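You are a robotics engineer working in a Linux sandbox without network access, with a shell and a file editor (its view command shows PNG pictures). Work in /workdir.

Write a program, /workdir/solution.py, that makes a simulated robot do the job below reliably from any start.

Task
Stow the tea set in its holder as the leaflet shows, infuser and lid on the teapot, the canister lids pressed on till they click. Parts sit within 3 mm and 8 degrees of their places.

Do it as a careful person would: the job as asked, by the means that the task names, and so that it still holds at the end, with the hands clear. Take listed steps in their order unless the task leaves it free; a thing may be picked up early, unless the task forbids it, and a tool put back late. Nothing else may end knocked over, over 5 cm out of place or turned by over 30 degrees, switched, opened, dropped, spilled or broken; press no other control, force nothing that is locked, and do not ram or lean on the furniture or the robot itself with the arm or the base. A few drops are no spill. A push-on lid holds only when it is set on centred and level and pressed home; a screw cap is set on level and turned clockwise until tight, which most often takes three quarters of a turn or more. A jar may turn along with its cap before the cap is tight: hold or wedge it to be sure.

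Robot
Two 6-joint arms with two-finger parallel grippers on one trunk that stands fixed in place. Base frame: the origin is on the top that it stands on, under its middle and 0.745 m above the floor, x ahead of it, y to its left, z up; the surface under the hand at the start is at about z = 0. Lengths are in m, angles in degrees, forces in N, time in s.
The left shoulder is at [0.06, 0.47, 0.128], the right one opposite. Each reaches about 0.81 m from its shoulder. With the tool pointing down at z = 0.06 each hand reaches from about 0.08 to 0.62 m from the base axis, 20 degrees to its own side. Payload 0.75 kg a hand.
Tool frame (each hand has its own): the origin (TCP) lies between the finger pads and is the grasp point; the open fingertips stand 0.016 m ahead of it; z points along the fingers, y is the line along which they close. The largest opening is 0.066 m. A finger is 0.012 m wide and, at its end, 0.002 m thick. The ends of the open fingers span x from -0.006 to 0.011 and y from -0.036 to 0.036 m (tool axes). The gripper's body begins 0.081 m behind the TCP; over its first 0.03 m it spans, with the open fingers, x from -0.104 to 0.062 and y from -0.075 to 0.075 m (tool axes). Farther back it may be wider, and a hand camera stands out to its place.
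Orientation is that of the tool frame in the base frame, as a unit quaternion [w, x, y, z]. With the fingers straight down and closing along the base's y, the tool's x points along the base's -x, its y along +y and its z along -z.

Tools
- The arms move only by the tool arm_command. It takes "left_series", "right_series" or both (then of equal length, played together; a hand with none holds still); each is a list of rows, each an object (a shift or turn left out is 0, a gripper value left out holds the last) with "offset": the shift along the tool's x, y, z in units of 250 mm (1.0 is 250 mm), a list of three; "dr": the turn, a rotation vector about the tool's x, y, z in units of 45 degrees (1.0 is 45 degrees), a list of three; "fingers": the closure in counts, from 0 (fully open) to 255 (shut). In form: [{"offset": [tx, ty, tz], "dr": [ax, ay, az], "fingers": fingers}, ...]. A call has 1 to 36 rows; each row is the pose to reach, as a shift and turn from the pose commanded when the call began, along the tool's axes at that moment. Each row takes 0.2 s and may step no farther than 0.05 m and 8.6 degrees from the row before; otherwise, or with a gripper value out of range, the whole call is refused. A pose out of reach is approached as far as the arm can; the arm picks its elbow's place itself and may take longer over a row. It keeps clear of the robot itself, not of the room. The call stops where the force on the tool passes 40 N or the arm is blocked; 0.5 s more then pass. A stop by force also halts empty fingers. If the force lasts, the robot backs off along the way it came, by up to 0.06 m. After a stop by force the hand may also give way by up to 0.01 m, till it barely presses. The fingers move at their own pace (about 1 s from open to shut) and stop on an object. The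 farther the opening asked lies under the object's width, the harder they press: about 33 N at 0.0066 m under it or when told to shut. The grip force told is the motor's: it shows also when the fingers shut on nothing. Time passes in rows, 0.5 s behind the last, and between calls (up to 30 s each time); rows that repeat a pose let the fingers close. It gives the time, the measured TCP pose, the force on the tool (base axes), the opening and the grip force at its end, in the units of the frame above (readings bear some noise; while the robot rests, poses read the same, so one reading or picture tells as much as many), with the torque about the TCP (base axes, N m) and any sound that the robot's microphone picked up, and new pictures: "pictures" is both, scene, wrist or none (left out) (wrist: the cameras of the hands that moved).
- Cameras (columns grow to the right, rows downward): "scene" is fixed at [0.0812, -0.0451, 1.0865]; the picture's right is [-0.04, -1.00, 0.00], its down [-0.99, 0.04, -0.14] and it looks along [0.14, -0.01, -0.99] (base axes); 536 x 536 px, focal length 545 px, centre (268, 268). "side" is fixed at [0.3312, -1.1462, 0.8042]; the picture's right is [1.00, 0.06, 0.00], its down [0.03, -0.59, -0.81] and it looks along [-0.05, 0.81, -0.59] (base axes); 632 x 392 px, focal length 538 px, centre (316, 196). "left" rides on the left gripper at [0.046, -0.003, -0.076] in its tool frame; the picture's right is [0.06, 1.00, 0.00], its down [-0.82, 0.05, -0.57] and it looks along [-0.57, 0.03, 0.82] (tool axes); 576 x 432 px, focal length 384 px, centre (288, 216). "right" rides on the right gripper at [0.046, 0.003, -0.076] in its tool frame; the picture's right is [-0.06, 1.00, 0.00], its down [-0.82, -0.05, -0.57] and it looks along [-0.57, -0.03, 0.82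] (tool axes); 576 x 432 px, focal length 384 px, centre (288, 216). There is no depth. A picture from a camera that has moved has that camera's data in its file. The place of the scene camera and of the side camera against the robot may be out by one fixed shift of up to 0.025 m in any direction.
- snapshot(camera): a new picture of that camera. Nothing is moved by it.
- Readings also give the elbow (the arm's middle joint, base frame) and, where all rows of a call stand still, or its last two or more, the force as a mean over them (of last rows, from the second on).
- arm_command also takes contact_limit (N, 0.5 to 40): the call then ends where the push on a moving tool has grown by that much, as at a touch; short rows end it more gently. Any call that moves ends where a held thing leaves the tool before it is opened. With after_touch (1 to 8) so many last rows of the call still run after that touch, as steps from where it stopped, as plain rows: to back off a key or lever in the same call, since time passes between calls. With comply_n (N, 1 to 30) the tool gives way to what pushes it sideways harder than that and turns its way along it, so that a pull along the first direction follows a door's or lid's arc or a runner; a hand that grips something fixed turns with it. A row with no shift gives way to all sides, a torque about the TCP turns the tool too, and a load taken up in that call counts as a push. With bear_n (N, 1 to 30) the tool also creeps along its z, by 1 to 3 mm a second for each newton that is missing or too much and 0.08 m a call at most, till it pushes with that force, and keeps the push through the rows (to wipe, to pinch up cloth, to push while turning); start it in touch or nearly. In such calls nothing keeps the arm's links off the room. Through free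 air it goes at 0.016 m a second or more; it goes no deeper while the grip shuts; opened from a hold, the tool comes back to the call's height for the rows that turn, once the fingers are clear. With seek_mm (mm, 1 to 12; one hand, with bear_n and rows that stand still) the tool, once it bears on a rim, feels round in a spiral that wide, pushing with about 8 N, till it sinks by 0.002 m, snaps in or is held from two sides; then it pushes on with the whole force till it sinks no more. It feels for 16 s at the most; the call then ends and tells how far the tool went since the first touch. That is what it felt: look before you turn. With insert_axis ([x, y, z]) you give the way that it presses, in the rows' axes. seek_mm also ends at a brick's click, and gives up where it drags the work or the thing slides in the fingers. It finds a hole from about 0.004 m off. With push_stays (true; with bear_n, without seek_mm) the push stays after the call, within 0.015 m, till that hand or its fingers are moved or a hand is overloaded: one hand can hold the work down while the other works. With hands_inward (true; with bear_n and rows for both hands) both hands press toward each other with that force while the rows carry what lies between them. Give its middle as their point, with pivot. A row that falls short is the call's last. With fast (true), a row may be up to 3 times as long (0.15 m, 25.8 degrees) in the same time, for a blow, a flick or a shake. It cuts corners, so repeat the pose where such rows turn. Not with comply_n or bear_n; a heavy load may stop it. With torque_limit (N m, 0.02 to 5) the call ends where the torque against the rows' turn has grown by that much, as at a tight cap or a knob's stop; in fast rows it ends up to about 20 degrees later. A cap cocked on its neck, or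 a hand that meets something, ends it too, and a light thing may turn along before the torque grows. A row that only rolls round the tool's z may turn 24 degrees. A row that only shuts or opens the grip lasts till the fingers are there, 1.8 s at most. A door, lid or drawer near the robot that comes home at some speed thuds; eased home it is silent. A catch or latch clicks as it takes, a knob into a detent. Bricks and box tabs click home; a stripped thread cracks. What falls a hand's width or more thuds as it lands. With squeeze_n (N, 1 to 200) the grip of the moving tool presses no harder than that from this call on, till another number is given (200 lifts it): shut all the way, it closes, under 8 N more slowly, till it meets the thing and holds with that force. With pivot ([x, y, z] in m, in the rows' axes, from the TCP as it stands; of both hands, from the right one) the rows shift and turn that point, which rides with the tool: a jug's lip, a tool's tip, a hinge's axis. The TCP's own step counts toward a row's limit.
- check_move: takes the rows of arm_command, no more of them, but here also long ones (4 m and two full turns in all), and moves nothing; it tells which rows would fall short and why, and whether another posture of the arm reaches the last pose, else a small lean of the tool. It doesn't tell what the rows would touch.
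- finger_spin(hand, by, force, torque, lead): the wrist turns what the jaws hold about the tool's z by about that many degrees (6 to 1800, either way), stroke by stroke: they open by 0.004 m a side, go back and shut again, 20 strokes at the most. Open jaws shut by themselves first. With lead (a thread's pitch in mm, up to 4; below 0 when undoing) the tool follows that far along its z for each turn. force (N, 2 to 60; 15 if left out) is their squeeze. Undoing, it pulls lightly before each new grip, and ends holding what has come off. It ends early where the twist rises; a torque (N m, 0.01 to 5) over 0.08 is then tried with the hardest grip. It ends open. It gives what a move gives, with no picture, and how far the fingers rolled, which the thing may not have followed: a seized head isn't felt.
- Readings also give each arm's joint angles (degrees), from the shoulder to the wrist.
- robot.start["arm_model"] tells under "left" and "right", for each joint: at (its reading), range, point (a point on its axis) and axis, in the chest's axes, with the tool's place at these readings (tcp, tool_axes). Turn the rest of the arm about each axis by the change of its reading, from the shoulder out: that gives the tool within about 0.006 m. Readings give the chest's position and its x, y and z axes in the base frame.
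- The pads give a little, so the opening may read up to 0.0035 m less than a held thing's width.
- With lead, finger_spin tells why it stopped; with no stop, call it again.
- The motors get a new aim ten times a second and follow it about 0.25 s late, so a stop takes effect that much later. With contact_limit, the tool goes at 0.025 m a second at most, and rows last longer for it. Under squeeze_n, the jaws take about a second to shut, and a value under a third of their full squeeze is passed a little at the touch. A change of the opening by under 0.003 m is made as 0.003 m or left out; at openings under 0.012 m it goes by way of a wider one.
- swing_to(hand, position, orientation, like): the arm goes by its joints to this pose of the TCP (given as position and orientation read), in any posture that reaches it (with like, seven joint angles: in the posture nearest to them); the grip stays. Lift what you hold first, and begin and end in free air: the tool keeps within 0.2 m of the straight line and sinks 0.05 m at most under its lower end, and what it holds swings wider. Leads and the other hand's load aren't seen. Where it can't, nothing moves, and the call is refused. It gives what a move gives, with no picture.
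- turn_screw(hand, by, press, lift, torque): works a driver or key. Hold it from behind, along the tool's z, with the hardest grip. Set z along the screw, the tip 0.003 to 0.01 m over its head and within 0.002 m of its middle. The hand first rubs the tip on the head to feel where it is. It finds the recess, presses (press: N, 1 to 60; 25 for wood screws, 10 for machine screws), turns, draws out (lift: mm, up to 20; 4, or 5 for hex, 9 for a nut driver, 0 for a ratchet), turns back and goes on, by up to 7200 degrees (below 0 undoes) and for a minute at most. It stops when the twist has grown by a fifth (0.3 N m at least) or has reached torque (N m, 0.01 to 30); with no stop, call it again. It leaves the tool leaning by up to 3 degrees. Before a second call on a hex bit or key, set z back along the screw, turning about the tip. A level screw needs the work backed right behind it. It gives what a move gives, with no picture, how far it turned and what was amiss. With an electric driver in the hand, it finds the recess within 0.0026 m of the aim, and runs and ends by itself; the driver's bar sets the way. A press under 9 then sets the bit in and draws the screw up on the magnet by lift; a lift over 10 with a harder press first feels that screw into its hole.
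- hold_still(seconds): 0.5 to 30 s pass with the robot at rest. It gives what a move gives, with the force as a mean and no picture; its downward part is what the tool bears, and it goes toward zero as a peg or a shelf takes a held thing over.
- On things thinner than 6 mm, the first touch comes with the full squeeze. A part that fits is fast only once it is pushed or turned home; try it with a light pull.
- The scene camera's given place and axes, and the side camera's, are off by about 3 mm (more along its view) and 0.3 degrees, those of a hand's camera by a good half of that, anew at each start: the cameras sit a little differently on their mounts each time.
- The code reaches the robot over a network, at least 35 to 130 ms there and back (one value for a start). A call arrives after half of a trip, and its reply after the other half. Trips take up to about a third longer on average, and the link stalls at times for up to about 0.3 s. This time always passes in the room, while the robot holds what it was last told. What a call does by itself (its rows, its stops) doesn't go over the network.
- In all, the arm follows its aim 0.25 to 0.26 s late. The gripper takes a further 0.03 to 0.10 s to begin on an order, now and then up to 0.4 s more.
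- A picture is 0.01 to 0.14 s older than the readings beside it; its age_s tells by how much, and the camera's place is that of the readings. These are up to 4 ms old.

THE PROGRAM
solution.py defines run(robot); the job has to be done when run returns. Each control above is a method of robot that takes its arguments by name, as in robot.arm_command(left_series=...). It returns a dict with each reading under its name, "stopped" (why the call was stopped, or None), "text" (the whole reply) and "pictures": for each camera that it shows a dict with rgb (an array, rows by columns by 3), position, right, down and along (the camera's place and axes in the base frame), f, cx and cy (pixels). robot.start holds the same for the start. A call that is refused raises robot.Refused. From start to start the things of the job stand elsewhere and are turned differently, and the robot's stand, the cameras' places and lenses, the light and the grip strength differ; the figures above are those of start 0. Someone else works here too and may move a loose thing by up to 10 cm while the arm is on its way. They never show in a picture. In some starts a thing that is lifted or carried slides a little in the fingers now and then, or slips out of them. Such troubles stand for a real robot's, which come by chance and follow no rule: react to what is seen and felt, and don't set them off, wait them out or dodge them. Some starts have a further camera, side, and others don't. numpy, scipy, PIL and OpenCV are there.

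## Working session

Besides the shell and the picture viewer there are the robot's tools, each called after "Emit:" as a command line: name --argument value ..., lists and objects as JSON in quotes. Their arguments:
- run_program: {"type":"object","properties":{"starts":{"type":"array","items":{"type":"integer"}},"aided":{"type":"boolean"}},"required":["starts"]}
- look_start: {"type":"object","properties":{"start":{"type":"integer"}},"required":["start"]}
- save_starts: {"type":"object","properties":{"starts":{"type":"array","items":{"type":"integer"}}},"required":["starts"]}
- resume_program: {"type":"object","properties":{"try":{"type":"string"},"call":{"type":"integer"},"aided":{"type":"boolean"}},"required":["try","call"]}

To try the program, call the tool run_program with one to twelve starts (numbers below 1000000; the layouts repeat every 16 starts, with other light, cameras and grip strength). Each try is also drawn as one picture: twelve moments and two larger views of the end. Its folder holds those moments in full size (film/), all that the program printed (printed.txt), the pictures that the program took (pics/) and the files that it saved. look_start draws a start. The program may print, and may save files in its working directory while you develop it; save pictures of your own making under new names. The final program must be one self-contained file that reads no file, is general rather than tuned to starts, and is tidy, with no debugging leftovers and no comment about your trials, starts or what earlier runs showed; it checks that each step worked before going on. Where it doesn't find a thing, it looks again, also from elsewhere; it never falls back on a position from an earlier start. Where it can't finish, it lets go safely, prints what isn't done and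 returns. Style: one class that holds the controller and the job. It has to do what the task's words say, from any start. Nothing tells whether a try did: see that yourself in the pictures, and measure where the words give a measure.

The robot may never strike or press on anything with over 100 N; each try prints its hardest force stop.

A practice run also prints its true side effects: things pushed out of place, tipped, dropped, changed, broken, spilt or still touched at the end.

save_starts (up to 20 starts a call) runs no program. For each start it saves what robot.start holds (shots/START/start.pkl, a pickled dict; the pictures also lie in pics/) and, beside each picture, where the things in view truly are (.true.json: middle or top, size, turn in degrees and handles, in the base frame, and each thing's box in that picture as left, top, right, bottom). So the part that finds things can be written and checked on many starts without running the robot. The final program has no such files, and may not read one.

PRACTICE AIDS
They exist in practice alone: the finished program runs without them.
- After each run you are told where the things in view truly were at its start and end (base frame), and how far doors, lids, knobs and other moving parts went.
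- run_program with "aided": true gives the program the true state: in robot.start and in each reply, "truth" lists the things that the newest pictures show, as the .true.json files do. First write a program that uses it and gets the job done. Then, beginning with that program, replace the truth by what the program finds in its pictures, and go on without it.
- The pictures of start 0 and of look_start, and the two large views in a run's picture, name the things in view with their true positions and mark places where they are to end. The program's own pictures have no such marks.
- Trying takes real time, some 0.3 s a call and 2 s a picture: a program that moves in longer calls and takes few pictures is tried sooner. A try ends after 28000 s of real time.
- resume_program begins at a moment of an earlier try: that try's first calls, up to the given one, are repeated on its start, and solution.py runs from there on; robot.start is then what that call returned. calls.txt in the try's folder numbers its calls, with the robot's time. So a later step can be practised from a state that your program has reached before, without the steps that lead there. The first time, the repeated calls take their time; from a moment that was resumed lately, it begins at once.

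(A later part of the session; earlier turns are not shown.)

```bash
cd /workdir; cat src/h_handling.py src/i_job.py src/z_run.py
```

```text
    # --------------------------------------------------------------------------------- planning

    def effort(self, arm, room, poses, opening):
        """How awkward the worst of the poses is for the arm; infinite where it cannot take one.

        The work is done at the first pose, which should differ from those tried before. The last one is to
        look from, with the fingers wide open.
        """
        postures = [true_joints(arm.hand, pose, arm.error) for pose in poses]
        if not all(map(in_range, postures)):
            return np.inf
        openings = [opening] * (len(poses) - 1) + [FULL_OPENING]
        gap = min(hand_clearance(room, arm.hand, *each) for each in zip(poses, postures, openings))
        if gap < 1.5 * MM:
            return np.inf
        _, _, elbow, forearm, pitch, roll = postures[0] / DEG
        elbow = min(elbow, min(joints[2] for joints in postures) / DEG + 10)
        strain = np.array([max(0.014 - gap, 0) / 0.004, roll / 100, forearm / 50,
                           max(55 - elbow, 0) / 18, max(40 - pitch, 0) / 12])
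        return strain @ strain + sum(4 * np.exp(-unlike(poses[0], pose) ** 2) for other, pose in self.tried if other is arm)

    def beneath(self, pose):
        """The placed things that a thing with this pose rests on."""
        return [thing for thing in self.placed_things() if apart(thing.pose, pose) < 0.012]

    def plan(self, thing, start, goal, depth):
        """The easiest grip with which one hand takes the thing from the start to the goal."""
        kind = KINDS[thing.kind]
        rooms = [self.room(thing, *self.beneath(pose)) for pose in (start, goal)]
        best = Record(effort=np.inf)
        for lean, arm in itertools.product(LEANS + STEEP_LEANS * bool(tilt_of(start) > 20 * DEG), self.arms.values()):
            effort = (lean / 14) ** 2
            if effort >= best.effort:
                continue
            grips = [grip_on(kind, turn * DEG, lean * DEG) for turn in kind.turns or range(0, 360, 15)]
            taking = np.array([self.effort(arm, rooms[0], stations(kind, start, grip, 0.03), wide(kind)) for grip in grips])
            if effort + taking.min() >= best.effort:
                continue
            leaving = np.array([self.effort(arm, rooms[1], stations(kind, goal, grip, depth + HOVER), loose(kind))
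                                for grip in grips])
            first, last = (np.argmin(taking + leaving),) * 2 if kind.turns else (taking.argmin(), leaving.argmin())
            effort += taking[first] + leaving[last]
            if effort < best.effort:
                best = Record(effort=effort, arm=arm, grip=grips[first], goal=goal @ grips[last] @ inv(grips[first]), aside=False)
        return best

    def free_spots(self, thing, near):
        """Upright poses on the table with room all round for the thing, the best first."""
        kind, room = KINDS[thing.kind], self.room(thing)
        spots = np.array([(x, y, 0) for x in np.arange(0.1, 0.5, 0.015) for y in np.arange(-0.42, 0.43, 0.015)])
        gaps = clearance(room, spots + 0.005 * UP) - norm(kind.shape.hull[:, :2], axis=1).max()
        cost = norm(spots - near * (1, 1, 0), axis=1) / 0.1 + (np.maximum(0.04 - gaps, 0) / 0.015) ** 2
        cost[gaps < 0.008] = np.inf
        while np.isfinite(cost.min()):
            spot = spots[cost.argmin()]
            cost[norm(spots - spot, axis=1) < 0.05] = np.inf
            yield from (standing(*spot, turn * DEG) for turn in (range(0, 360, 60) if kind.turns else (0,)))

    def route(self, thing, name):
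        """The plan that takes the thing to its place, or first to a spot from which that is easier."""
        seat, depth = self.seat_of(name), PLACES[name].depth
        best = self.plan(thing, thing.pose, seat, depth) if tilt_of(thing.pose) < 20 * DEG else Record(effort=np.inf)
        detour = 4
        for spot in itertools.islice(self.free_spots(thing, np.array([0.17, 0, 0])), 30):
            if best.effort < 2 * detour:
                break
            onward = self.plan(thing, spot, seat, depth)
            if onward.effort + detour < best.effort:
                plan = self.plan(thing, thing.pose, spot, 0)
                plan.effort, plan.aside = plan.effort + onward.effort + detour, True
                best = min(best, plan, key=lambda plan: plan.effort)
        if not np.isfinite(best.effort):
            raise Setback(f"no hand can take the {thing.kind} to its place")
        return best

    def seat_of(self, name):
        spot = PLACES[name]
        return (self.thing_at(spot.on).pose if spot.on else self.holder) @ spot.pose

    def thing_at(self, name):
        return next((thing for thing in self.things if thing.place == name), None)

    # --------------------------------------------------------------------------------- handling

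    def fit_thing(self, view, thing, guess, spread, pivot=None):
        """Fits a thing to the picture, leaving out what nearer things hide."""
        kind, view, eye = KINDS[thing.kind], masked(view), view.pose[:3, 3]
        distance = norm(middle_of(thing.kind, guess) - eye)
        self.hide_things(view, [other for other in self.things
                                if other is not thing and norm(middle_of(other.kind, other.pose) - eye) < distance])
        fit = fit_edges(view, kind.shape, guess, spread if kind.turns else (*spread[:5], 0), pivot, reach=5, restarts=12)
        self.trace("thing", view, kind.shape, fit, guess)
        fit.support *= fit.seen >= 25
        return fit

    def see_thing(self, view, thing, spread):
        """The thing's pose as it appears from here, or None."""
        fit = self.fit_thing(view, thing, thing.pose, spread)
        return fit.pose if fit.support > 0.42 else None

    def see_again(self, arm, thing, leeway):
        """Looks at a loose thing and takes over its pose; where it has gone, it is forgotten."""
        view, kind = self.look(arm), KINDS[thing.kind]
        on_table = stands_on_table(thing)
        tilt = 0.4 if on_table else leeway
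        pose = self.see_thing(view, thing, (leeway, leeway, leeway / (3 if on_table else 1), tilt, tilt, leeway))
        if pose is not None and thing.kind == "pitcher" and leeway > 3:
            pose = fit_any_turn(view, thing.kind, pose, (1, 1, 0.5, 0.2, 0.2)).pose
        if pose is None or on_table and kind.shape in (CANISTER, CANISTER_LID) and is_gold(view, kind, pose) != (kind.colour == "gold"):
            self.forget(thing)
            self.take_stock(view)
            raise Setback(f"the {thing.kind} is not where it was")
        change, thing.pose = inv(thing.pose) @ pose, pose
        if norm(vector_of(change[:3, :3])) > 15 * DEG:
            raise Setback(f"the {thing.kind} is turned otherwise than it seemed")
        return view

    def pick(self, arm, thing, grip):
        """Looks at the thing from close by, grips it and lifts it."""
        kind = KINDS[thing.kind]
        self.tried.append((arm, thing.pose @ grip))
        self.travel(arm, thing.pose @ look_at(kind, grip), FULL_OPENING)
        self.see_again(arm, thing, 6)
        above = backed_off(kind, grip, 0.012)
        self.set_fingers(arm, wide(kind))
        self.glide(arm, thing.pose @ above)
        self.see_again(arm, thing, 2)
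        self.steer(arm, PAD, carried(thing.pose @ above, PAD), MM)
        for stage in (between(above, grip, min(0.019 / norm((grip - above)[:3, 3]), 0.8)), grip):
            self.glide(arm, thing.pose @ stage, stride=0.012)
            if (inv(thing.pose @ stage) @ self.tool(arm))[2, 3] < -0.006:
                self.glide(arm, thing.pose @ look_at(kind, grip))
                raise Setback(f"the fingers met something on their way to the {thing.kind}")
        self.set_fingers(arm, 0)
        self.trace("gripped", arm, thing, grip)
        if abs(arm.width - kind.width) > 0.0065:
            self.set_fingers(arm, wide(kind))
            self.glide(arm, thing.pose @ look_at(kind, grip))
            raise Setback(f"the fingers missed the {thing.kind}")
        arm.held, arm.grip = thing, inv(self.tool(arm)) @ thing.pose
        arm.grip[1, 3] -= carried(arm.grip, (0, 0, kind.tip))[1]
        self.glide(arm, raised(self.tool(arm), 0.025 if stands_on_table(thing) else 0.045))

    def steer(self, arm, points, targets, tolerance):
        """Rolls the forearm till a point of the tool is abreast of its target; the waist is too coarse for that.

        With a second point, the wrist rolls as well.
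        """
        points, targets = np.atleast_2d(points, targets)
        rolls = DEG * np.eye(6)[[3, 5][:len(points)]]
        for round_ in range(9):
            across = about_z(arm.joints[0])[:, 1]
            here, *beside = (carried(true_tool(arm.hand, arm.joints + roll, arm.error), points) @ across for roll in (0, *rolls))
            miss, effect = targets @ across - here, (beside - here).T
            self.trace("steer", arm, points, targets)
            if abs(miss).max() < tolerance * (1 + round_ / 5):
                return
            if abs(miss.mean()) > 3.5 * MM or abs(effect[0, 0]) < MM:
                self.glide(arm, frame(miss.mean() * across) @ self.tool(arm))
            else:
                self.drive(arm, [arm.joints + 0.7 * np.clip(np.linalg.lstsq(effect, miss, rcond=0.05)[0], -3, 3) @ rolls])

    def lower(self, arm, point, *targets):
        """Takes a point of the tool to the targets within the arm's upright plane, so that it stays abreast."""
        tool, across = self.tool(arm), about_z(arm.joints[0])[:, 1]
        shifts = [target - carried(tool, point) for target in targets]
        self.glide(arm, *[frame(shift - across * (shift @ across)) @ tool for shift in shifts], stride=0.006)

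    def see_held(self, arm, view):
        """Measures how the thing sits in the fingers, where it may have slid or swung. Tells whether it could."""
        thing, pad = arm.held, carried(view.tool, PAD)
        best = self.fit_thing(view, thing, view.tool @ arm.grip, (2, 2, 2, 3, 3, 2), pad)
        if best.support < 0.66:
            swings = [np.r_[0, 0, 0, angle * DEG * view.tool[:3, 1]] for angle in (0, 10, -10, 20, -20, 32, -32, 45, -45)]
            fits = [self.fit_thing(view, thing, twisted(view.tool @ arm.grip, twist, pad), (4, 4, 5, 5, 5, 4), pad)
                    for twist in swings]
            best = max([best] + [fit for fit in fits if fit.support > best.support + 0.12], key=lambda fit: fit.support)
        if best.support > 0.45:
            thing.pose, arm.grip = best.pose, inv(view.tool) @ best.pose
        return best.support > 0.45

    def sight(self, arm, seat, here):
        """Measures the held thing again, and gives the seat as this arm sees it, else as it last did."""
        view = self.look(arm)
        if not self.see_held(arm, view):
            raise Setback(f"the {arm.held.kind} does not sit in the fingers as it did")
        fit = self.see_holder(view, (2, 2, 1.2, 0.25, 0.25, 0.35))
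        self.trace("holder", view, fit, seat)
        if fit is None:
            self.follow_holder()
        return fit.pose @ inv(self.holder) @ seat if fit else here

    def insert(self, arm, seat, depth):
        """Lines the held thing up over its seat and lowers it in. Gives the seat as this arm sees it."""
        def sink(*levels):
            self.lower(arm, arm.grip[:3, 3], *[here[:3, 3] + level * UP for level in levels])
            self.trace("lowered", arm, here, levels[-1])
            return (inv(here) @ self.tool(arm) @ arm.grip)[2, 3]

        kind, here = KINDS[arm.held.kind], seat
        marks = [(x, 0, 0) for x in {-kind.aft, kind.aft}]
        self.tried.append((arm, seat @ inv(arm.grip)))
        self.travel(arm, raised(seat, depth + HOVER) @ inv(arm.grip))
        for _ in range(4):
            here = self.sight(arm, seat, here)
            tool = raised(here, 0.003) @ inv(arm.grip)
            joints = true_joints(arm.hand, tool, arm.error)
            if hand_clearance(self.room(*self.beneath(seat)), arm.hand, tool, joints, loose(kind)) < -1.5 * MM:
                raise Setback(f"the {arm.held.kind} has slid too far in the fingers")
            self.glide(arm, raised(here, depth + 0.007) @ inv(arm.grip), stride=0.008)
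            here = self.sight(arm, seat, here)
            self.steer(arm, carried(arm.grip, marks), carried(here, marks), 0.35 * MM)
            entered = sink(depth + 0.002, depth - 0.005) < depth - 0.002 or sink(depth - 0.008) < depth - 0.002
            if entered and sink(-0.002) < 0.003:
                return here
            self.glide(arm, raised(self.tool(arm), depth + HOVER - (inv(here) @ self.tool(arm) @ arm.grip)[2, 3]))
        raise Setback(f"the {arm.held.kind} does not go into its place")

    def press(self, arm, point, target, depths):
        """Bears down by steps till the click is heard, then takes the load off."""
        for depth in depths:
            if self.filling not in self.clicked:
                self.lower(arm, point, target - depth * MM * UP)
                self.trace("pressed", arm, depth)
        self.drive(arm, [arm.joints], afresh=True)

    def release(self, arm):
        thing, kind, grip = arm.held, KINDS[arm.held.kind], inv(arm.grip)
        thing.pose, arm.held = self.tool(arm) @ arm.grip, None
        self.set_fingers(arm, loose(kind))
        self.glide(arm, thing.pose @ backed_off(kind, grip, 0.008), stride=0.012)
        self.glide(arm, thing.pose @ look_at(kind, grip))
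        self.set_fingers(arm, FULL_OPENING)

    def set_down(self, arm, spot):
        """Stands the held thing on the table."""
        thing = arm.held
        self.tried.append((arm, spot @ inv(arm.grip)))
        self.travel(arm, raised(spot, HOVER) @ inv(arm.grip))
        self.see_held(arm, self.look(arm))
        self.glide(arm, raised(spot, 0.007) @ inv(arm.grip), stride=0.008)
        self.lower(arm, arm.grip[:3, 3], spot[:3, 3] - 0.002 * UP)
        self.release(arm)
        thing.pose = laid_flat(thing.pose)
        self.see_again(arm, thing, 3)

    def is_seated(self, arm, thing, name):
        """Looks at a thing in its place and tells whether it sits right.

        One that has been put in anew and still looks a little off is judged more mildly, as is a lid that clicked.
        """
        view, seat = self.look(arm), self.seat_of(name)
        fit = self.see_holder(view, (2, 2, 1.2, 0.25, 0.25, 0.35))
        self.trace("holder", view, fit, seat)
        pose = self.see_thing(view, thing, (2, 2, 2.5, 2.5, 2.5, 3))
        if pose is None:
            self.follow_holder()
            self.forget(thing)
            return False
        thing.pose = self.holder @ inv(fit.pose) @ pose if fit else pose
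        miss = inv(seat) @ thing.pose
        self.trace("seated", name, miss)
        turn = abs(yaw_of(miss)) if KINDS[thing.kind].turns else 0
        fault = max(norm(miss[:2, 3]) / 0.0028, miss[2, 3] / 0.0024, tilt_of(miss) / (4 * DEG), turn / (5 * DEG))
        if fault > (2 if name in self.clicked else 1 + 0.25 * self.doubts[name]):
            self.doubts[name] += 1
            return False
        thing.pose = laid_flat(thing.pose, seat[2, 3])
        return True

    def press_with_fingertips(self, arm, lid):
        """Presses on the middle of a lid with the shut fingers, and goes back to where it looked from."""
        back, top = self.tool(arm), carried(lid, CANISTER_LID.height * UP)
        self.set_fingers(arm, 0)
        self.glide(arm, frame(top + 0.008 * UP - carried(back, FINGERTIP)) @ back)
        self.steer(arm, FINGERTIP, top, MM)
        self.press(arm, FINGERTIP, top, (3, 6, 9, 12, 15))
        self.glide(arm, back)
        self.set_fingers(arm, FULL_OPENING)

    def put(self, arm, name, seat):
        """Puts the held thing in its place; a canister's lid is pressed on."""
        thing, self.filling = arm.held, name
        snaps = KINDS[thing.kind].shape is CANISTER_LID
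        here = self.insert(arm, seat, PLACES[name].depth)
        if snaps:
            self.press(arm, arm.grip[:3, 3], here[:3, 3], (4, 6, 8))
        self.release(arm)
        seated = self.is_seated(arm, thing, name)
        if seated and snaps and name not in self.clicked:
            self.press_with_fingertips(arm, here)
            seated = name in self.clicked and self.is_seated(arm, thing, name)
        if not seated:
            raise Setback(f"the {name} does not sit right")
        thing.place, thing.lookout = name, (arm, inv(self.holder) @ self.tool(arm))

    def review(self, thing):
        """Looks once more at a placed thing, which a later move may have touched."""
        arm, pose = thing.lookout
        self.travel(arm, self.holder @ pose, FULL_OPENING)
        if not self.is_seated(arm, thing, thing.place):
            thing.place = None

    # -------------------------------------------------------------------------------------- job

    def find(self, name):
        """A loose thing for this place, first one that is not standing on the table. A missing one is searched for."""
        kind = PLACES[name].kind
        for height in (0.2, 0.25, 0.16):
            if kind in self.missing():
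                for thing in [thing for thing in self.loose_things() if thing.kind in self.surplus()]:
                    self.last_seen[kind] = thing.pose[:3, 3]
                    self.forget(thing)
            views = self.sweep(height, self.last_seen.get(kind))
            while kind in self.missing() and (view := next(views, None)):
                self.take_stock(view)
        if not self.loose_things(kind):
            raise Lost(f"the {kind} is nowhere to be seen")
        return min(self.loose_things(kind), key=lambda thing: (
            2 - thing.pose[1, 3] if stands_on_table(thing) else apart(thing.pose, self.seat_of(name))))

    def recover(self):
        """After a setback: gets the arms in step, stands down what is still held and lifts the hands."""
        for arm in self.arms.values():
            if not arm.in_step:
                self.get_in_step(arm)
            if arm.held:
                self.set_fingers(arm, 0)
                arm.held.pose = self.tool(arm) @ arm.grip
                if arm.width < 0.4 * KINDS[arm.held.kind].width:
                    self.forget(arm.held)
                    arm.held = None
            if not arm.parked:
                with suppress(NoWay):
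                    self.glide(arm, lifted(arm, self.tool(arm), np.clip(0.13 - self.tool(arm)[2, 3], 0.005, 0.06)))
            if arm.held:
                self.set_down(arm, self.spot_for_held(arm))

    def spot_for_held(self, arm):
        kind, room, grip = KINDS[arm.held.kind], self.room(), inv(arm.grip)
        for spot in self.free_spots(arm.held, SHOULDER[arm.hand] * (0, 0.5, 0) + (0.25, 0, 0)):
            turned = [spot @ standing(0, 0, 0, turn * DEG) for turn in range(0, 360, 20)]
            efforts = [self.effort(arm, room, stations(kind, pose, grip, HOVER), loose(kind)) for pose in turned]
            if min(efforts) < 4 + self.attempt:
                return turned[np.argmin(efforts)]
        raise Setback(f"there is no room to set the {arm.held.kind} down")

    def stow(self, name):
        """Takes one part to its place, by way of a spot on the table where need be."""
        for _ in range(3):
            thing = self.find(name)
            plan = self.route(thing, name)
            self.trace("plan", name, thing, plan)
            self.pick(plan.arm, thing, plan.grip)
            if not plan.aside:
                return self.put(plan.arm, name, plan.goal)
            self.set_down(plan.arm, plan.goal)
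        raise Setback(f"the {name} gets no nearer to its place")

    def withdraw(self):
        for arm in self.arms.values():
            self.park(arm)

    def persist(self, step, *what):
        """Does a step, and after a setback recovers and tries again. Tells whether the step is done."""
        self.tried = []
        for self.attempt in range(10):
            try:
                if self.trouble:
                    self.recover()
                self.trouble = None
                step(*what)
                return True
            except (Setback, self.robot.Refused) as setback:
                self.trace("setback", setback)
                self.trouble = setback
                if isinstance(setback, Lost):
                    break
        print(f"Gave up a step: {self.trouble}.")
        return False

    def undone(self):
        return [name for name in PLACES if not self.thing_at(name)]

    def uppermost(self):
        """The placed things with nothing on them, sorted by the hand that put them there."""
        covered = [PLACES[thing.place].on for thing in self.placed_things()]
        return sorted((thing for thing in self.placed_things() if thing.place not in covered),
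                      key=lambda thing: thing.lookout[0].hand)

    def run(self):
        if self.persist(self.get_bearings):
            self.persist(self.survey)
            for _ in range(3):
                for name in self.undone():
                    if PLACES[name].on not in self.undone():
                        self.persist(self.stow, name)
                for thing in self.uppermost():
                    self.persist(self.review, thing)
                if not self.undone():
                    break
        self.persist(self.withdraw)
        print(f"Not done: {', '.join(self.undone())}." if self.undone() else "The tea set is stowed.")

    def trace(self, *what):
        pass


def run(robot):
    TeaSetStower(robot).run()
```

```bash
cd /workdir; cat dev/devcls.py dev/x_all.py dev/build.py dev/ed.py dev/data.py dev/mv.py dev/sb.sh; ls dev; ls runs | tail -30
```

```text
import pickle, time, traceback, os
from PIL import Image
np.set_printoptions(linewidth=200, suppress=True, precision=2)
def say(*a):
    with open('dbg.txt', 'a') as f: print(*a, file=f)
def d6(T, point=(0,0,0)): return np.r_[(carried(T, point) - point) * 1e3, vector_of(T[:3, :3]) / DEG].round(2)
class Spy:
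    def __init__(s, robot): s.r = robot; s.start = robot.start; s.Refused = robot.Refused; s.log = [('start', {}, robot.start)]; s.truth = robot.start.get('truth'); s.t = 0; s.n = 0
    def __getattr__(s, name):
        def call(**kw):
            r = getattr(s.r, name)(**kw); s.n += 1; s.t = r.get('time', s.t)
            s.log.append((name, kw, {k: v for k, v in r.items() if k != 'pictures'}))
            if r.get('truth') is not None: s.truth = r['truth']
            s.last = r
            extra = [l for l in r['text'].split('\n') if not l.startswith(('time', 'left_', 'right_', 'chest', 'left joints allow', 'right joints allow', 'stops so far')) and l.strip()]
            if name != 'snapshot' and extra: say('   #', s.n, name, ' | '.join(extra)[:400])
            return r
        return call
def draw(view,shape,pose,im=None,col=(255,0,0)):
    if im is None:
        im=np.clip((view.rgb/255.)**0.7*290,0,255).astype(np.uint8).copy(); im[(view.hidden>0)&(np.indices(view.hidden.shape).sum(0)%7==0)]=(120,0,120)
    px,n,_=outline_in(view,shape,pose,pose[:3,3]); s=in_sight(view,px)
    for p,ok in zip(px,s):
        if ok: cv2.circle(im,tuple(np.round((p-0.5)*16).astype(int)),14,col,-1,cv2.LINE_AA,4)
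    return im
NAMES = {'clay teapot': 'teapot', 'tea infuser': 'infuser', 'tea pitcher': 'pitcher', 'black tea canister': 'black canister', 'gold tea canister': 'gold canister', 'pair of tea tongs': 'tongs'}
class Dev(TeaSetStower):
    def __init__(s, robot):
        s.views = {}; super().__init__(Spy(robot)); os.makedirs('dv', exist_ok=True)
    def look(s, arm):
        v = super().look(arm); v.n = s.robot.n; v.hand = arm.hand; v.width = arm.width; v.raw = s.robot.last['pictures'][arm.hand]['rgb']; v.im = None
        s.views[v.n] = dict(pose=v.pose, tool=v.tool, width=v.width, rgb=v.raw, hand=arm.hand, held=arm.held and arm.held.kind, grip=arm.grip, holder=s.holder, leaflet=s.leaflet, truth=s.robot.truth, things=[(t.kind,t.pose,t.place) for t in s.things])
        return v
    def keep(s, v): Image.fromarray(v.im).save(f'dv/{v.n:04d}.jpg', quality=88)
    def trace(s, what, *a):
        pre = f'{s.robot.n:4d} {s.robot.t:6.1f}'
        if what == 'thing':
            v, shape, fit, guess = a; v.im = draw(v, shape, fit.pose, v.im); s.keep(v)
            say(pre, 'thing sup %.2f n %d' % (fit.support, fit.seen), d6(inv(guess) @ fit.pose), 'tilt %.1f' % (tilt_of(fit.pose) / DEG))
        elif what == 'holder':
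            v, fit, seat = a
            if fit:
                m = Record(**{**vars(v), 'hidden': v.hidden.copy()}); s.hide_things(m, s.things)
                v.im = draw(m, holder_shape([t.place for t in s.things if t.place]), fit.pose, v.im, (0, 255, 0)); s.keep(v)
                say(pre, 'holder sup %.2f n %d' % (fit.support, fit.seen), d6(inv(s.holder) @ fit.pose, carried(inv(s.holder), seat[:3, 3])))
            else: say(pre, 'holder None')
        elif what == 'steer':
            arm, pts, tg = a; say(pre, 'steer', ((carried(s.tool(arm), pts) - tg) @ about_z(arm.joints[0])).ravel() * 1e3)
        elif what == 'gripped':
            arm, thing, grip = a; say(pre, 'gripped', thing.kind, 'w %.1f' % (arm.width * 1e3), d6(inv(thing.pose @ grip) @ s.tool(arm)))
        elif what == 'lowered':
            arm, here, level = a; T = s.tool(arm) @ arm.grip; say(pre, 'lowered to %.1f' % (level * 1e3), np.r_[(T - here)[:3, 3] @ about_z(arm.joints[0]) * 1e3, vector_of(T[:3, :3] @ here[:3, :3].T) @ about_z(arm.joints[0]) / DEG], 'F', s.robot.last[arm.hand + '_force'], 'w %.1f' % (arm.width * 1e3))
        elif what == 'stock':
            v, new = a; im = None
            for t in s.loose_things(): im = draw(v, KINDS[t.kind].shape, t.pose, im)
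            if im is not None: v.im = im; s.keep(v)
            s.views[v.n]['sweep'] = True
            say(pre, 'stock', v.hand, [(t.kind, *(t.pose[:2, 3] * 1e3).round().astype(int).tolist(), round(t.evidence)) for t in new], 'missing', sum(s.missing().values()))
        elif what == 'plan':
            name, t, p = a; say(pre, '===== PLAN', name, t.pose[:3, 3] * 1e3, p.arm.hand, 'effort %.1f lean %.0f' % (p.effort, np.arccos(-p.grip[2, 2]) / DEG), 'ASIDE %s' % p.goal[:2, 3] if p.aside else '', 'cpu %.0f' % time.process_time())
        elif what == 'seated': say(pre, 'SEATED', a[0], d6(a[1]), 'tilt %.1f' % (tilt_of(a[1]) / DEG))
        elif what == 'pressed': say(pre, 'pressed', a[1], 'F', s.robot.last[a[0].hand + '_force'])
        elif what == 'setback': say(pre, 'SETBACK', a[0])
        else: say(pre, what, *a)
    def get_bearings(s):
        super().get_bearings()
        say('holder', s.holder[:2, 3] * 1e3, yaw_of(s.holder) / DEG, 'leaflet', s.leaflet[:2, 3], s.leaflet_half)
        for arm in s.arms.values(): say(arm.hand, len(arm.sights), arm.error[:6] / DEG, arm.error[12:15] * 1e3, 'fr', arm.friction / DEG)
    def from_truth(s):
        s.things = []
        for t in s.robot.truth:
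            if 'holder' in t['name']: s.holder = standing(*t['centre'][:2], 0, (t['yaw'] + 90) * DEG); continue
            k = NAMES.get(t['name'], t['name']); pose = standing(*t['centre'][:2], 0, t['yaw'] * DEG if KINDS[k].turns else 0)
            s.things.append(Record(kind=k, pose=pose, place=None))
        s.leaflet, s.leaflet_half = standing(0.51, s.holder[1, 3]), 0.25
        s.left_wall = max(NEAREST_LEFT_WALL, max(t.pose[1, 3] for t in s.things) + 0.135)
    def save(s):
        pickle.dump(s.robot.log, open('log.pkl', 'wb')); pickle.dump(s.views, open('views.pkl', 'wb'))

def run(robot):
    s = Dev(robot)
    try: s.run()
    except Exception: say(traceback.format_exc()); print(traceback.format_exc())
    finally: s.save()
import sys,glob
parts=[open(f).read() for f in sorted(glob.glob('/workdir/src/[a-y]_*.py'))]
extra=[open(f'/workdir/dev/{n}.py').read() for n in sys.argv[1:]]
open('/workdir/solution.py','w').write(''.join(parts)+('\n'.join(extra) if extra else open('/workdir/src/z_run.py').read()))
def sub(f,a,b,n=1):
    s=open('/workdir/src/'+f).read(); assert s.count(a)>=1,(f,a); assert n is None or s.count(a)==n,(f,a,s.count(a)); open('/workdir/src/'+f,'w').write(s.replace(a,b))
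def cut(f,a,b,new):
    "replace from the start of a up to (not including) the start of b"
    s=open('/workdir/src/'+f).read(); i=s.index(a); j=s.index(b,i) if b else len(s); open('/workdir/src/'+f,'w').write(s[:i]+new+s[j:])
G,S,X,K,R,F,C,H,J='a_geometry.py b_shapes.py c_edges.py d_kinds.py e_room.py f_finding.py g_class.py h_handling.py i_job.py'.split()
from refine import *
from show import mont
import glob
_c={}
def load(run):
    if run not in _c:
        d=glob.glob(f'/workdir/runs/{run:03d}_*')[0] if isinstance(run,int) else run
        _c[run]=(pickle.load(open(d+'/views.pkl','rb')),pickle.load(open(d+'/log.pkl','rb'))[0][2])
    return _c[run]
def view(run,n,mask=True):
    V,st=load(run); d=V[n]; p=st['pictures'][d['hand']]
    v=make_view(dict(rgb=d['rgb'],f=p['f'],cx=p['cx'],cy=p['cy']),d['pose']); v.tool=d['tool']; v.d=d; v.width=d['width']
    if mask:
        for part in (FINGER_BLADE,FINGER_BASE):
            for pts in on_fingers(part,d['width']): hide(v,carried(v.tool,pts),4)
    return v
def rect(v,P,xr=(-36,36),zr=(-6,66),res=10,axis=None):
    eye=carried(inv(P),v.pose[:3,3]); d=unit(eye[:2]); side=np.array([-d[1],d[0],0]) if axis is None else np.array(axis,float)
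    xs=np.arange(xr[0],xr[1],1/res)+0.5/res; zs=np.arange(zr[1],zr[0],-1/res)-0.5/res
    pts=(xs[None,:,None]*side+zs[:,None,None]*UP)*MM
    uv=project(v,carried(P,pts)); im=cv2.remap(v.rgb,(uv-0.5).astype(np.float32),None,cv2.INTER_CUBIC)
    lo,hi=np.percentile(im,[1,99.8]); im=np.clip((im-lo)/(hi-lo),0,1)**0.7*255; im=im.astype(np.uint8).copy()
    for x in range(-100,101,5):
        for z in range(-10,71,5):
            p=(int((x-xr[0])*res),int((zr[1]-z)*res)); cv2.circle(im,p,2 if x%10==0 and z%10==0 else 1,(255,255,0) if x and z else (0,255,0),-1)
    return im
import sys
from PIL import Image,ImageDraw
fs=sys.argv[1:]; cols=min(3,len(fs)); W=Image.new('RGB',(576*cols,432*((len(fs)+cols-1)//cols)))
for i,f in enumerate(fs):
    r,n=f.split(':'); import glob
    im=Image.open(glob.glob(f'/workdir/runs/{r}/dv/{int(n):04d}.jpg')[0]); ImageDraw.Draw(im).text((4,4),f,fill=(255,255,0)); W.paste(im,((i%cols)*576,(i//cols)*432))
W.save('/workdir/v/a.png')
for d in /workdir/runs/$1*; do echo "== ${d##*/}"; grep -E "SETBACK|#|Trace" $d/dbg.txt | grep -v "heard: snap$" | cut -c1-${2:-190} | awk '{k=$0; sub(/^ *[0-9#]+ +[0-9.]+ /,"",k); k=substr(k,1,45); c[k]++; if(c[k]<=2) print}' ; done
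an1.py
an2.py
an3.py
an4.py
an5.py
an6.py
base.py
build.py
cal4.py
core.py
data.py
det.py
devcls.py
ed.py
errm.py
errm2.py
errm3.py
fing.py
fitshape.py
fr.py
geo.py
holderfit.py
kin.py
leaf.py
mv.py
refine.py
sb.sh
seated.py
show.py
shp.py
slides.py
t1.py
t10.py
t11.py
t12.py
t13.py
t14.py
t15.py
t16.py
t17.py
t18.py
t19.py
t2.py
t20.py
t21.py
t22.py
t23.py
t24.py
t25.py
t26.py
t27.py
t28.py
t29.py
t3.py
t30.py
t4.py
t5.py
t6.py
t7.py
t8.py
t9.py
tongs_views.pkl
x_all.py
x_appr.py
x_fric.py
x_lid.py
x_show.py
x_sweep.py
014_start13
015_start13
016_start13
017_start12
017_start9
018_start12
018_start9
019_start13
020_start0
020_start1
020_start2
020_start3
020_start4
020_start5
021_start10
021_start11
021_start12
021_start14
021_start6
021_start7
021_start8
021_start9
022_start15
022_start16
022_start17
022_start18
022_start19
022_start26
022_start27
022_start28
```

```bash
cd /workdir; ls runs/022_start17 runs/022_start17/film; grep -n "PLAN tongs" -A60 runs/022_start16/dbg.txt | cut -c1-170 | head -120
```

```text
runs/022_start17:
calls.txt
dbg.txt
dv
film
film.png
log.pkl
pics
printed.txt
solution.py
views.pkl

runs/022_start17/film:
00_0s.png
01_79s.png
02_189s.png
03_308s.png
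04_594s.png
05_909s.png
06_1255s.png
07_1516s.png
08_2074s.png
09_2423s.png
10_2830s.png
11_3146s.png
334: 497  799.2 ===== PLAN tongs [314.05 313.46  -0.39] left effort 10.4 lean 18  cpu 54
335- 500  809.3 thing sup 0.88 n 162 [ 0.44  0.62  0.13 -0.    0.08 -0.2 ] tilt 0.1
336- 503  812.7 thing sup 0.87 n 162 [-0.05  0.18  0.25  0.01 -0.1   0.34] tilt 0.1
337- 503  812.7 steer [ 1.43 -0.18 -0.37]
338- 506  817.1 gripped tongs w 9.7 [-0.25 -0.67  0.78  0.13  0.11  0.22]
339- 509  824.2 thing sup 0.91 n 147 [ 0.01  0.12 -0.11  0.04 -0.1  -0.13] tilt 0.2
340- 509  824.2 holder None
341- 510  824.2 above 0.7061089159349743 0.706782836331212 0.01976671072051298
342- 512  826.5 thing sup 0.90 n 147 [-0.09 -0.02  0.11  0.06  0.06  0.03] tilt 0.2
343- 512  826.5 holder sup 0.78 n 33 [ 0.15 -0.09  0.14 -0.04 -0.01  0.09]
344- 512  826.5 steer [-0.38 -1.77 12.84 -0.47 -1.94 12.93]
345- 513  827.7 steer [-1.23 -0.55 11.4  -1.42 -0.9  10.99]
346- 514  828.7 steer [-1.85  0.11 10.49 -1.81  0.2   9.82]
347- 515  830.9 lowered to 1.0 [ 2.    1.36  5.43  0.54 -0.08  0.18] F [-0.1, 1.8, 7.5] w 9.8
348- 516  832.6 lowered to -2.0 [ 2.91  0.58  6.1   0.21 -0.93  0.05] F [-0.5, 4.8, 14.6] w 9.7
349- 518  833.8 thing sup 0.90 n 147 [ 0.16 -0.09 -0.27  0.16  0.08 -0.28] tilt 0.7
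350- 518  833.8 holder sup 0.75 n 29 [ 0.11 -0.09  0.27 -0.03 -0.    0.04]
351- 520  835.2 thing sup 0.90 n 146 [-0.04 -0.02  0.02  0.05  0.03 -0.01] tilt 0.2
352- 520  835.2 holder sup 0.81 n 38 [ 0.11 -0.24  0.46 -0.07 -0.    0.12]
353- 520  835.2 steer [ 0.45 -2.24 10.79  0.15 -2.8  10.58]
354- 521  836.4 steer [-0.11  1.82  9.91  0.14  2.28  8.89]
355- 522  837.4 steer [ 0.03 -0.22  9.86  0.17  0.05  9.49]
356- 523  839.6 lowered to 1.0 [-0.7  -0.29  2.8   0.    0.09  0.07] F [1.0, -0.2, 0.9] w 9.7
357- 524  840.8 lowered to -2.0 [-0.16 -0.39 -0.89 -0.13  0.16  0.06] F [-0.2, 0.1, 3.2] w 9.7
358- 529  846.7 holder sup 0.91 n 45 [ 0.21 -0.42  0.32 -0.05 -0.    0.04]
359- 529  846.7 thing sup 0.82 n 162 [-1.9  -0.29  0.12 -0.1  -1.18  0.14] tilt 1.2
360- 529  846.7 SEATED tongs [-2.03 -0.81 -0.63 -0.28 -1.11  0.28] tilt 1.1
361- 531  850.5 holder None
362- 531  850.5 thing sup 0.82 n 93 [ 0.26  0.03  0.5  -0.5  -0.09  0.  ] tilt 0.5
363- 531  850.5 SEATED aroma cup 1 [-1.02 -0.04  0.5  -0.41 -0.34 60.56] tilt 0.5
364- 533  853.2 holder sup 0.91 n 47 [ 0.12  0.02  0.01  0.01 -0.   -0.07]
365- 533  853.2 thing sup 0.74 n 80 [ 0.26  0.38  0.63 -0.12  0.2  -0.  ] tilt 0.2
366- 533  853.2 SEATED teapot lid [ 0.1   0.65  0.62 -0.21  0.15 45.39] tilt 0.3
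367- 535  856.2 holder sup 0.91 n 45 [ 0.03 -0.28  0.22 -0.04  0.01 -0.02]
368- 535  856.2 thing sup 0.84 n 162 [-1.02  0.06  0.83 -0.07 -0.72 -0.09] tilt 0.7
369- 535  856.2 SEATED tongs [-3.32 -0.79  0.61 -0.06 -0.68  0.21] tilt 0.7
370- 537  859.6 holder None
371- 537  859.6 thing sup 0.90 n 125 [ 0.07  0.13  0.6  -0.37  0.11  0.  ] tilt 0.4
372- 537  859.6 SEATED tasting cup 1 [-0.14 -1.22  0.6  -0.38  0.01 29.84] tilt 0.4
373- 539  862.1 holder sup 0.95 n 37 [-0.35 -0.26 -0.05 -0.01  0.01 -0.  ]
374- 539  862.1 thing sup 0.82 n 106 [-0.26 -0.21  0.71  0.12  0.95 -0.  ] tilt 1.0
375- 539  862.1 SEATED black lid [  0.35   0.62   0.76   0.72   0.72 -74.96] tilt 0.9
376- 541  865.5 holder sup 0.91 n 22 [ 0.03  0.25 -0.09  0.02 -0.   -0.02]
377- 541  865.5 thing sup 0.85 n 65 [-0.01 -1.05  0.42  1.31 -0.01  0.  ] tilt 1.3
378- 541  865.5 SEATED aroma cup 0 [  1.1   -0.27   0.51   1.26  -0.36 -29.94] tilt 1.3
379- 543  870.3 holder sup 0.74 n 44 [-0.03 -0.05 -0.01  0.    0.01 -0.09]
380- 543  870.3 thing sup 0.89 n 101 [-0.31  0.16  0.96 -0.06 -0.21  0.  ] tilt 0.2
381- 543  870.3 SEATED tasting cup 0 [ -0.35   0.75   0.96   0.14  -0.21 105.71] tilt 0.2
382- 546  878.1 holder None
383- 546  878.1 thing sup 0.87 n 93 [ 0.13  0.23  0.19  0.04 -0.37 -0.  ] tilt 0.4
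384- 546  878.1 SEATED aroma cup 3 [ -0.55   1.     0.19  -0.01  -0.37 -15.31] tilt 0.4
385- 548  880.3 holder None
386- 548  880.3 thing sup 0.84 n 93 [ 0.51  0.08  0.01 -0.41 -1.01  0.  ] tilt 1.1
387- 548  880.3 SEATED aroma cup 2 [ 0.11  0.86  0.01 -0.41 -1.   -0.23] tilt 1.1
388- 550  883.1 holder sup 0.91 n 29 [-0.15 -0.62 -0.15 -0.05 -0.    0.05]
389- 550  883.1 thing sup 0.90 n 126 [-0.04 -0.15  0.38  0.02 -0.19 -0.  ] tilt 0.2
390- 550  883.1 SEATED tasting cup 2 [  0.14   1.12   0.53   0.04  -0.19 -15.13] tilt 0.2
391- 552  885.7 holder sup 0.95 n 29 [-0.26  0.69 -0.04  0.    0.01  0.09]
392- 552  885.7 thing sup 0.74 n 106 [ 0.22  0.62  0.27 -0.46  0.21  0.  ] tilt 0.5
393- 552  885.7 SEATED gold lid [-0.   -0.82  0.31 -0.53 -0.05 60.01] tilt 0.5
394- 554  888.1 holder sup 0.94 n 34 [-0.06  0.28 -0.02  0.03 -0.01 -0.01]
--
400: 556  893.0 ===== PLAN tongs [252.34  23.48  24.61] left effort 17.9 lean 18  cpu 63
401- 559  904.9 thing sup 0.87 n 162 [-1.91  0.41  0.8   0.3  -1.35  0.02] tilt 2.0
402- 562  908.4 thing sup 0.81 n 162 [-0.64 -0.26 -0.45 -0.32  0.41 -0.03] tilt 1.6
403- 562  908.4 steer [-0.1 -0.6  0.3]
404- 565  912.7 gripped tongs w 9.1 [-0.53  0.31  0.89  0.16  0.12  0.06]
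405- 568  915.9 thing sup 0.75 n 145 [1.55 0.43 0.02 0.13 0.94 0.33] tilt 0.9
406- 568  915.9 holder None
407- 569  915.9 above 0.7054224445216114 0.70605196088343 0.02055122824473378
408- 571  918.2 thing sup 0.89 n 147 [3.19 0.05 0.37 0.25 1.33 0.09] tilt 1.7
409- 571  918.2 holder sup 0.80 n 43 [ 0.24 -0.13  0.46 -0.08  0.    0.11]
410- 571  918.2 steer [ 2.25 -3.36 13.19  1.99 -3.74 10.52]
411- 572  919.6 steer [ 1.63  1.86 12.38  1.64  1.97  9.61]
412- 573  920.6 steer [ 0.6   0.88 12.33  0.31  0.43  9.82]
413- 574  921.5 steer [ 0.15  0.6  11.61 -0.12  0.21  8.83]
414- 575  922.5 steer [-0.54  0.43 10.81 -0.41  0.74  7.91]
415- 576  923.5 steer [-0.76  0.45 10.61 -0.51  0.97  7.7 ]
416- 577  924.5 steer [-0.65 -0.11 10.04 -0.41  0.38  7.39]
417- 578  926.6 lowered to 1.0 [ 1.35 -0.01  2.22  0.1   1.62  0.12] F [-0.5, 0.5, 1.9] w 9.1
418- 579  927.8 lowered to -2.0 [ 2.19 -0.03  1.74 -0.05  1.32  0.05] F [0.0, 1.5, 8.0] w 9.1
419- 584  934.9 holder sup 0.92 n 47 [ 0.25 -0.2   0.16 -0.01 -0.01  0.08]
420- 584  934.9 thing sup 0.82 n 162 [-1.44 -0.29 -2.04  0.31  1.42 -0.17] tilt 2.5
421- 584  934.9 SEATED tongs [ 0.37  0.76  0.02 -0.41  2.48 -0.09] tilt 2.5
422- 586  938.9 holder None
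423- 586  938.9 thing sup 0.86 n 93 [-0.28  0.31  0.53 -0.38 -0.08  0.  ] tilt 0.4
424- 586  938.9 SEATED aroma cup 1 [-1.42 -0.13  0.53 -0.3  -0.28 60.56] tilt 0.4
425- 588  941.5 holder sup 0.92 n 46 [ 0.05  0.02  0.01  0.01 -0.   -0.06]
426- 588  941.5 thing sup 0.74 n 79 [-0.05 -0.15  0.57 -0.05  0.15 -0.  ] tilt 0.2
427- 588  941.5 SEATED teapot lid [ 0.12  0.48  0.56 -0.12  0.12 45.45] tilt 0.2
428- 590  944.8 holder sup 0.91 n 45 [ 0.01 -0.17  0.14 -0.02  0.    0.05]
429- 590  944.8 thing sup 0.83 n 162 [ 0.4   0.2  -0.81  0.19  2.86  0.07] tilt 2.9
430- 590  944.8 SEATED tongs [ 0.59  0.95 -0.95  0.2   2.88 -0.07] tilt 2.9
431- 592  948.4 holder None
432- 592  948.4 thing sup 0.91 n 124 [ 0.26  0.08  0.72 -0.13 -0.18  0.  ] tilt 0.2
433- 592  948.4 SEATED tasting cup 1 [ 0.05 -1.02  0.72 -0.09 -0.21 29.84] tilt 0.2
434- 594  951.0 holder sup 0.95 n 37 [-0.03 -0.2  -0.   -0.    0.   -0.02]
435- 594  951.0 thing sup 0.81 n 107 [-0.11 -0.16  0.86  0.24  0.68 -0.  ] tilt 0.7
436- 594  951.0 SEATED black lid [  0.37   0.7    0.86   0.64   0.42 -74.95] tilt 0.7
437- 596  954.4 holder None
438- 596  954.4 thing sup 0.84 n 65 [ 0.02 -0.49  0.76  0.6   0.01 -0.  ] tilt 0.6
439- 596  954.4 SEATED aroma cup 0 [  0.87  -0.7    0.76   0.59  -0.15 -29.94] tilt 0.6
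440- 598  959.2 holder sup 0.73 n 44 [ 0.13 -0.02  0.04 -0.01  0.   -0.06]
441- 598  959.2 thing sup 0.88 n 101 [-0.1   0.06  1.15 -0.09 -0.06  0.  ] tilt 0.1
442- 598  959.2 SEATED tasting cup 0 [ -0.51   0.65   1.11  -0.01  -0.13 105.76] tilt 0.1
443- 601  966.8 holder None
444- 601  966.8 thing sup 0.87 n 93 [-0.01  0.02  0.51  0.07 -0.23 -0.  ] tilt 0.2
445- 601  966.8 SEATED aroma cup 3 [ -0.56   1.02   0.51   0.04  -0.24 -15.31] tilt 0.2
446- 603  969.0 holder None
447- 603  969.0 thing sup 0.85 n 93 [-0.87  0.12  0.18 -0.2  -0.31  0.  ] tilt 0.4
448- 603  969.0 SEATED aroma cup 2 [-0.76  0.99  0.18 -0.2  -0.31 -0.23] tilt 0.4
449- 605  971.5 holder sup 0.92 n 29 [-0.32 -0.36 -0.04 -0.03  0.    0.03]
450- 605  971.5 thing sup 0.91 n 124 [-0.26 -0.38  0.44  0.1  -0.16  0.  ] tilt 0.2
451- 605  971.5 SEATED tasting cup 2 [  0.11   1.18   0.48   0.1   -0.17 -15.16] tilt 0.2
452- 607  974.1 holder sup 0.95 n 29 [-0.43  0.56 -0.07  0.01  0.01  0.03]
453- 607  974.1 thing sup 0.79 n 106 [-0.08  0.74  0.8  -0.    0.3  -0.  ] tilt 0.3
454- 607  974.1 SEATED gold lid [-0.03 -0.78  0.86 -0.17  0.25 59.98] tilt 0.3
455- 609  976.6 holder sup 0.91 n 27 [-0.34  0.15 -0.09  0.02  0.02 -0.01]
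456- 609  976.6 thing sup 0.89 n 124 [-0.3   0.24  0.44  0.16 -0.29 -0.  ] tilt 0.3
457- 609  976.6 SEATED tasting cup 3 [ 0.13 -0.04  0.53  0.18 -0.28 14.72] tilt 0.3
```

View /workdir/start0/pics/000_side.png

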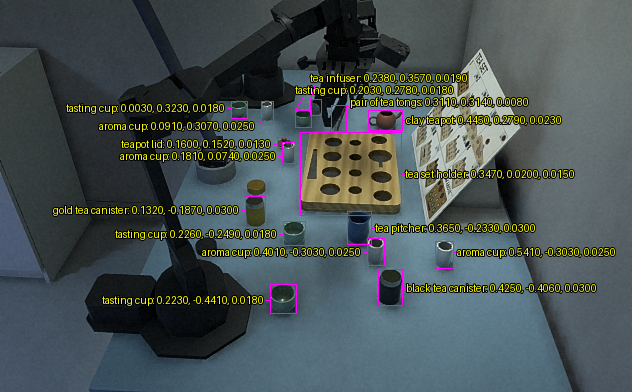

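```bash
cd /workdir; grep -l "left the tool" runs/*/dbg.txt; for f in $(grep -l "left the tool" runs/*/dbg.txt); do echo "=== $f"; grep -B7 -A12 "#.*left the tool" $f | cut -c1-230 | head -60; done
```

```text
runs/014_start13/dbg.txt
runs/022_start17/dbg.txt
runs/022_start18/dbg.txt
=== runs/014_start13/dbg.txt
right lean 0.0
 119  214.8 thing sup 0.47 n 118 [-1.37 -1.03 -3.66 -0.03 -0.03 -0.02] tilt 0.0
 121  217.1 thing sup 0.46 n 120 [-1.19 -0.07 -0.98  0.02 -0.09  0.01] tilt 0.1
 121  217.1 steer [-0.38 -1.69  0.56  0.    0.    0.  ]
 122  218.4 steer [-1.33 -1.35 -1.03  0.    0.    0.  ]
 123  219.5 steer [-1.19  0.71 -1.58  0.    0.    0.  ]
 125  223.5 gripped pitcher w 47.4 [-2.67 -1.31 -0.96  0.07 -0.46 -0.09]
   # 127 arm_command stopped in row 6 (right hand): the held thing left the tool; the commanded pose is now the measured one
SETBACK the right arm was stopped: stopped in row 6 (right hand): the held thing left the tool; the commanded pose is now the measured one
Traceback (most recent call last):
  File "solution.py", line 1094, in run
    s.travel(arm, P @ inv(arm.grip)); s.see_held(arm, s.look(arm)); arm.parked = True
    ~~~~~~~~^^^^^^^^^^^^^^^^^^^^^^^^
  File "solution.py", line 773, in travel
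    self.drive(arm, [true_joints(arm.hand, pose, arm.error) for pose in best.poses], afresh=True, opening=opening)
    ~~~~~~~~~~^^^^^^^^^^^^^^^^^^^^^^^^^^^^^^^^^^^^^^^^^^^^^^^^^^^^^^^^^^^^^^^^^^^^^^^^^^^^^^^^^^^^^^^^^^^^^^^^^^^^
  File "solution.py", line 704, in drive
    self.play(arm, aims + aims[-1:], opening)
    ~~~~~~~~~^^^^^^^^^^^^^^^^^^^^^^^^^^^^^^^^
  File "solution.py", line 684, in play
=== runs/022_start17/dbg.txt
 600  999.7 thing sup 0.87 n 125 [ 0.02 -0.11  0.15 -0.03 -0.18 -0.  ] tilt 0.2
 600  999.7 SEATED tasting cup 3 [-0.68  1.06  0.4  -0.01 -0.27 29.7 ] tilt 0.3
 600  999.7 ===== PLAN tongs [153.66 -60.97  -0.57] right effort 12.8 lean 10  cpu 78
 602 1005.5 thing sup 0.86 n 148 [-0.07 -0.16 -0.12 -0.01  0.05  0.34] tilt 0.1
 605 1009.2 thing sup 0.86 n 148 [ 0.35  0.37 -0.11 -0.01  0.09 -0.26] tilt 0.2
 605 1009.2 steer [ 0.85  0.59 -0.37]
 608 1013.6 gripped tongs w 9.7 [ 1.1  -0.48 -0.09 -0.22 -0.13  0.43]
   # 610 arm_command stopped in row 7 (right hand): the held thing left the tool; the commanded pose is now the measured one
 610 1018.1 SETBACK the right arm was stopped: stopped in row 7 (right hand): the held thing left the tool; the commanded pose is now the measured one
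 615 1025.0 stock right [] missing 1
 617 1027.6 stock right [] missing 1
 619 1030.2 stock right [] missing 1
 621 1033.3 stock right [] missing 1
 623 1037.2 stock right [] missing 1
 625 1041.5 stock right [] missing 1
 627 1044.2 stock right [] missing 1
 629 1048.6 stock right [] missing 1
 631 1051.4 stock right [] missing 1
 633 1054.9 stock right [] missing 1
 635 1058.9 stock right [] missing 1
=== runs/022_start18/dbg.txt
 513  883.2 SEATED aroma cup 3 [ 0.95  0.14  0.21 -0.08 -0.98 30.1 ] tilt 1.0
 513  883.2 ===== PLAN tasting cup 0 [146.35 322.02   0.42] left effort 0.1 lean 0  cpu 81
 516  890.6 thing sup 0.80 n 125 [-0.81 -0.69  0.44  0.02  0.01 -0.  ] tilt 0.0
 519  893.4 thing sup 0.81 n 124 [-0.13  0.07  0.01 -0.04 -0.01 -0.  ] tilt 0.0
 519  893.4 steer [-0.89 -1.57 -1.58]
 520  894.7 steer [-0.86  0.14 -2.75]
 523  899.4 gripped tasting cup w 46.4 [ 0.04  0.21  0.47 -0.2   0.03 -0.81]
   # 525 arm_command stopped in row 13 (left hand): the held thing left the tool; the commanded pose is now the measured one
 525  904.5 SETBACK the left arm was stopped: stopped in row 13 (left hand): the held thing left the tool; the commanded pose is now the measured one
 530  911.9 stock left [] missing 1
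 532  914.4 stock left [] missing 1
 534  917.5 stock left [] missing 1
 536  920.4 stock left [] missing 1
 538  923.3 stock left [] missing 1
 540  927.5 stock left [] missing 1
 542  930.5 stock left [] missing 1
 544  934.5 stock left [] missing 1
 546  937.2 stock left [] missing 1
 548  940.8 stock left [] missing 1
 550  945.3 stock left [] missing 1
```

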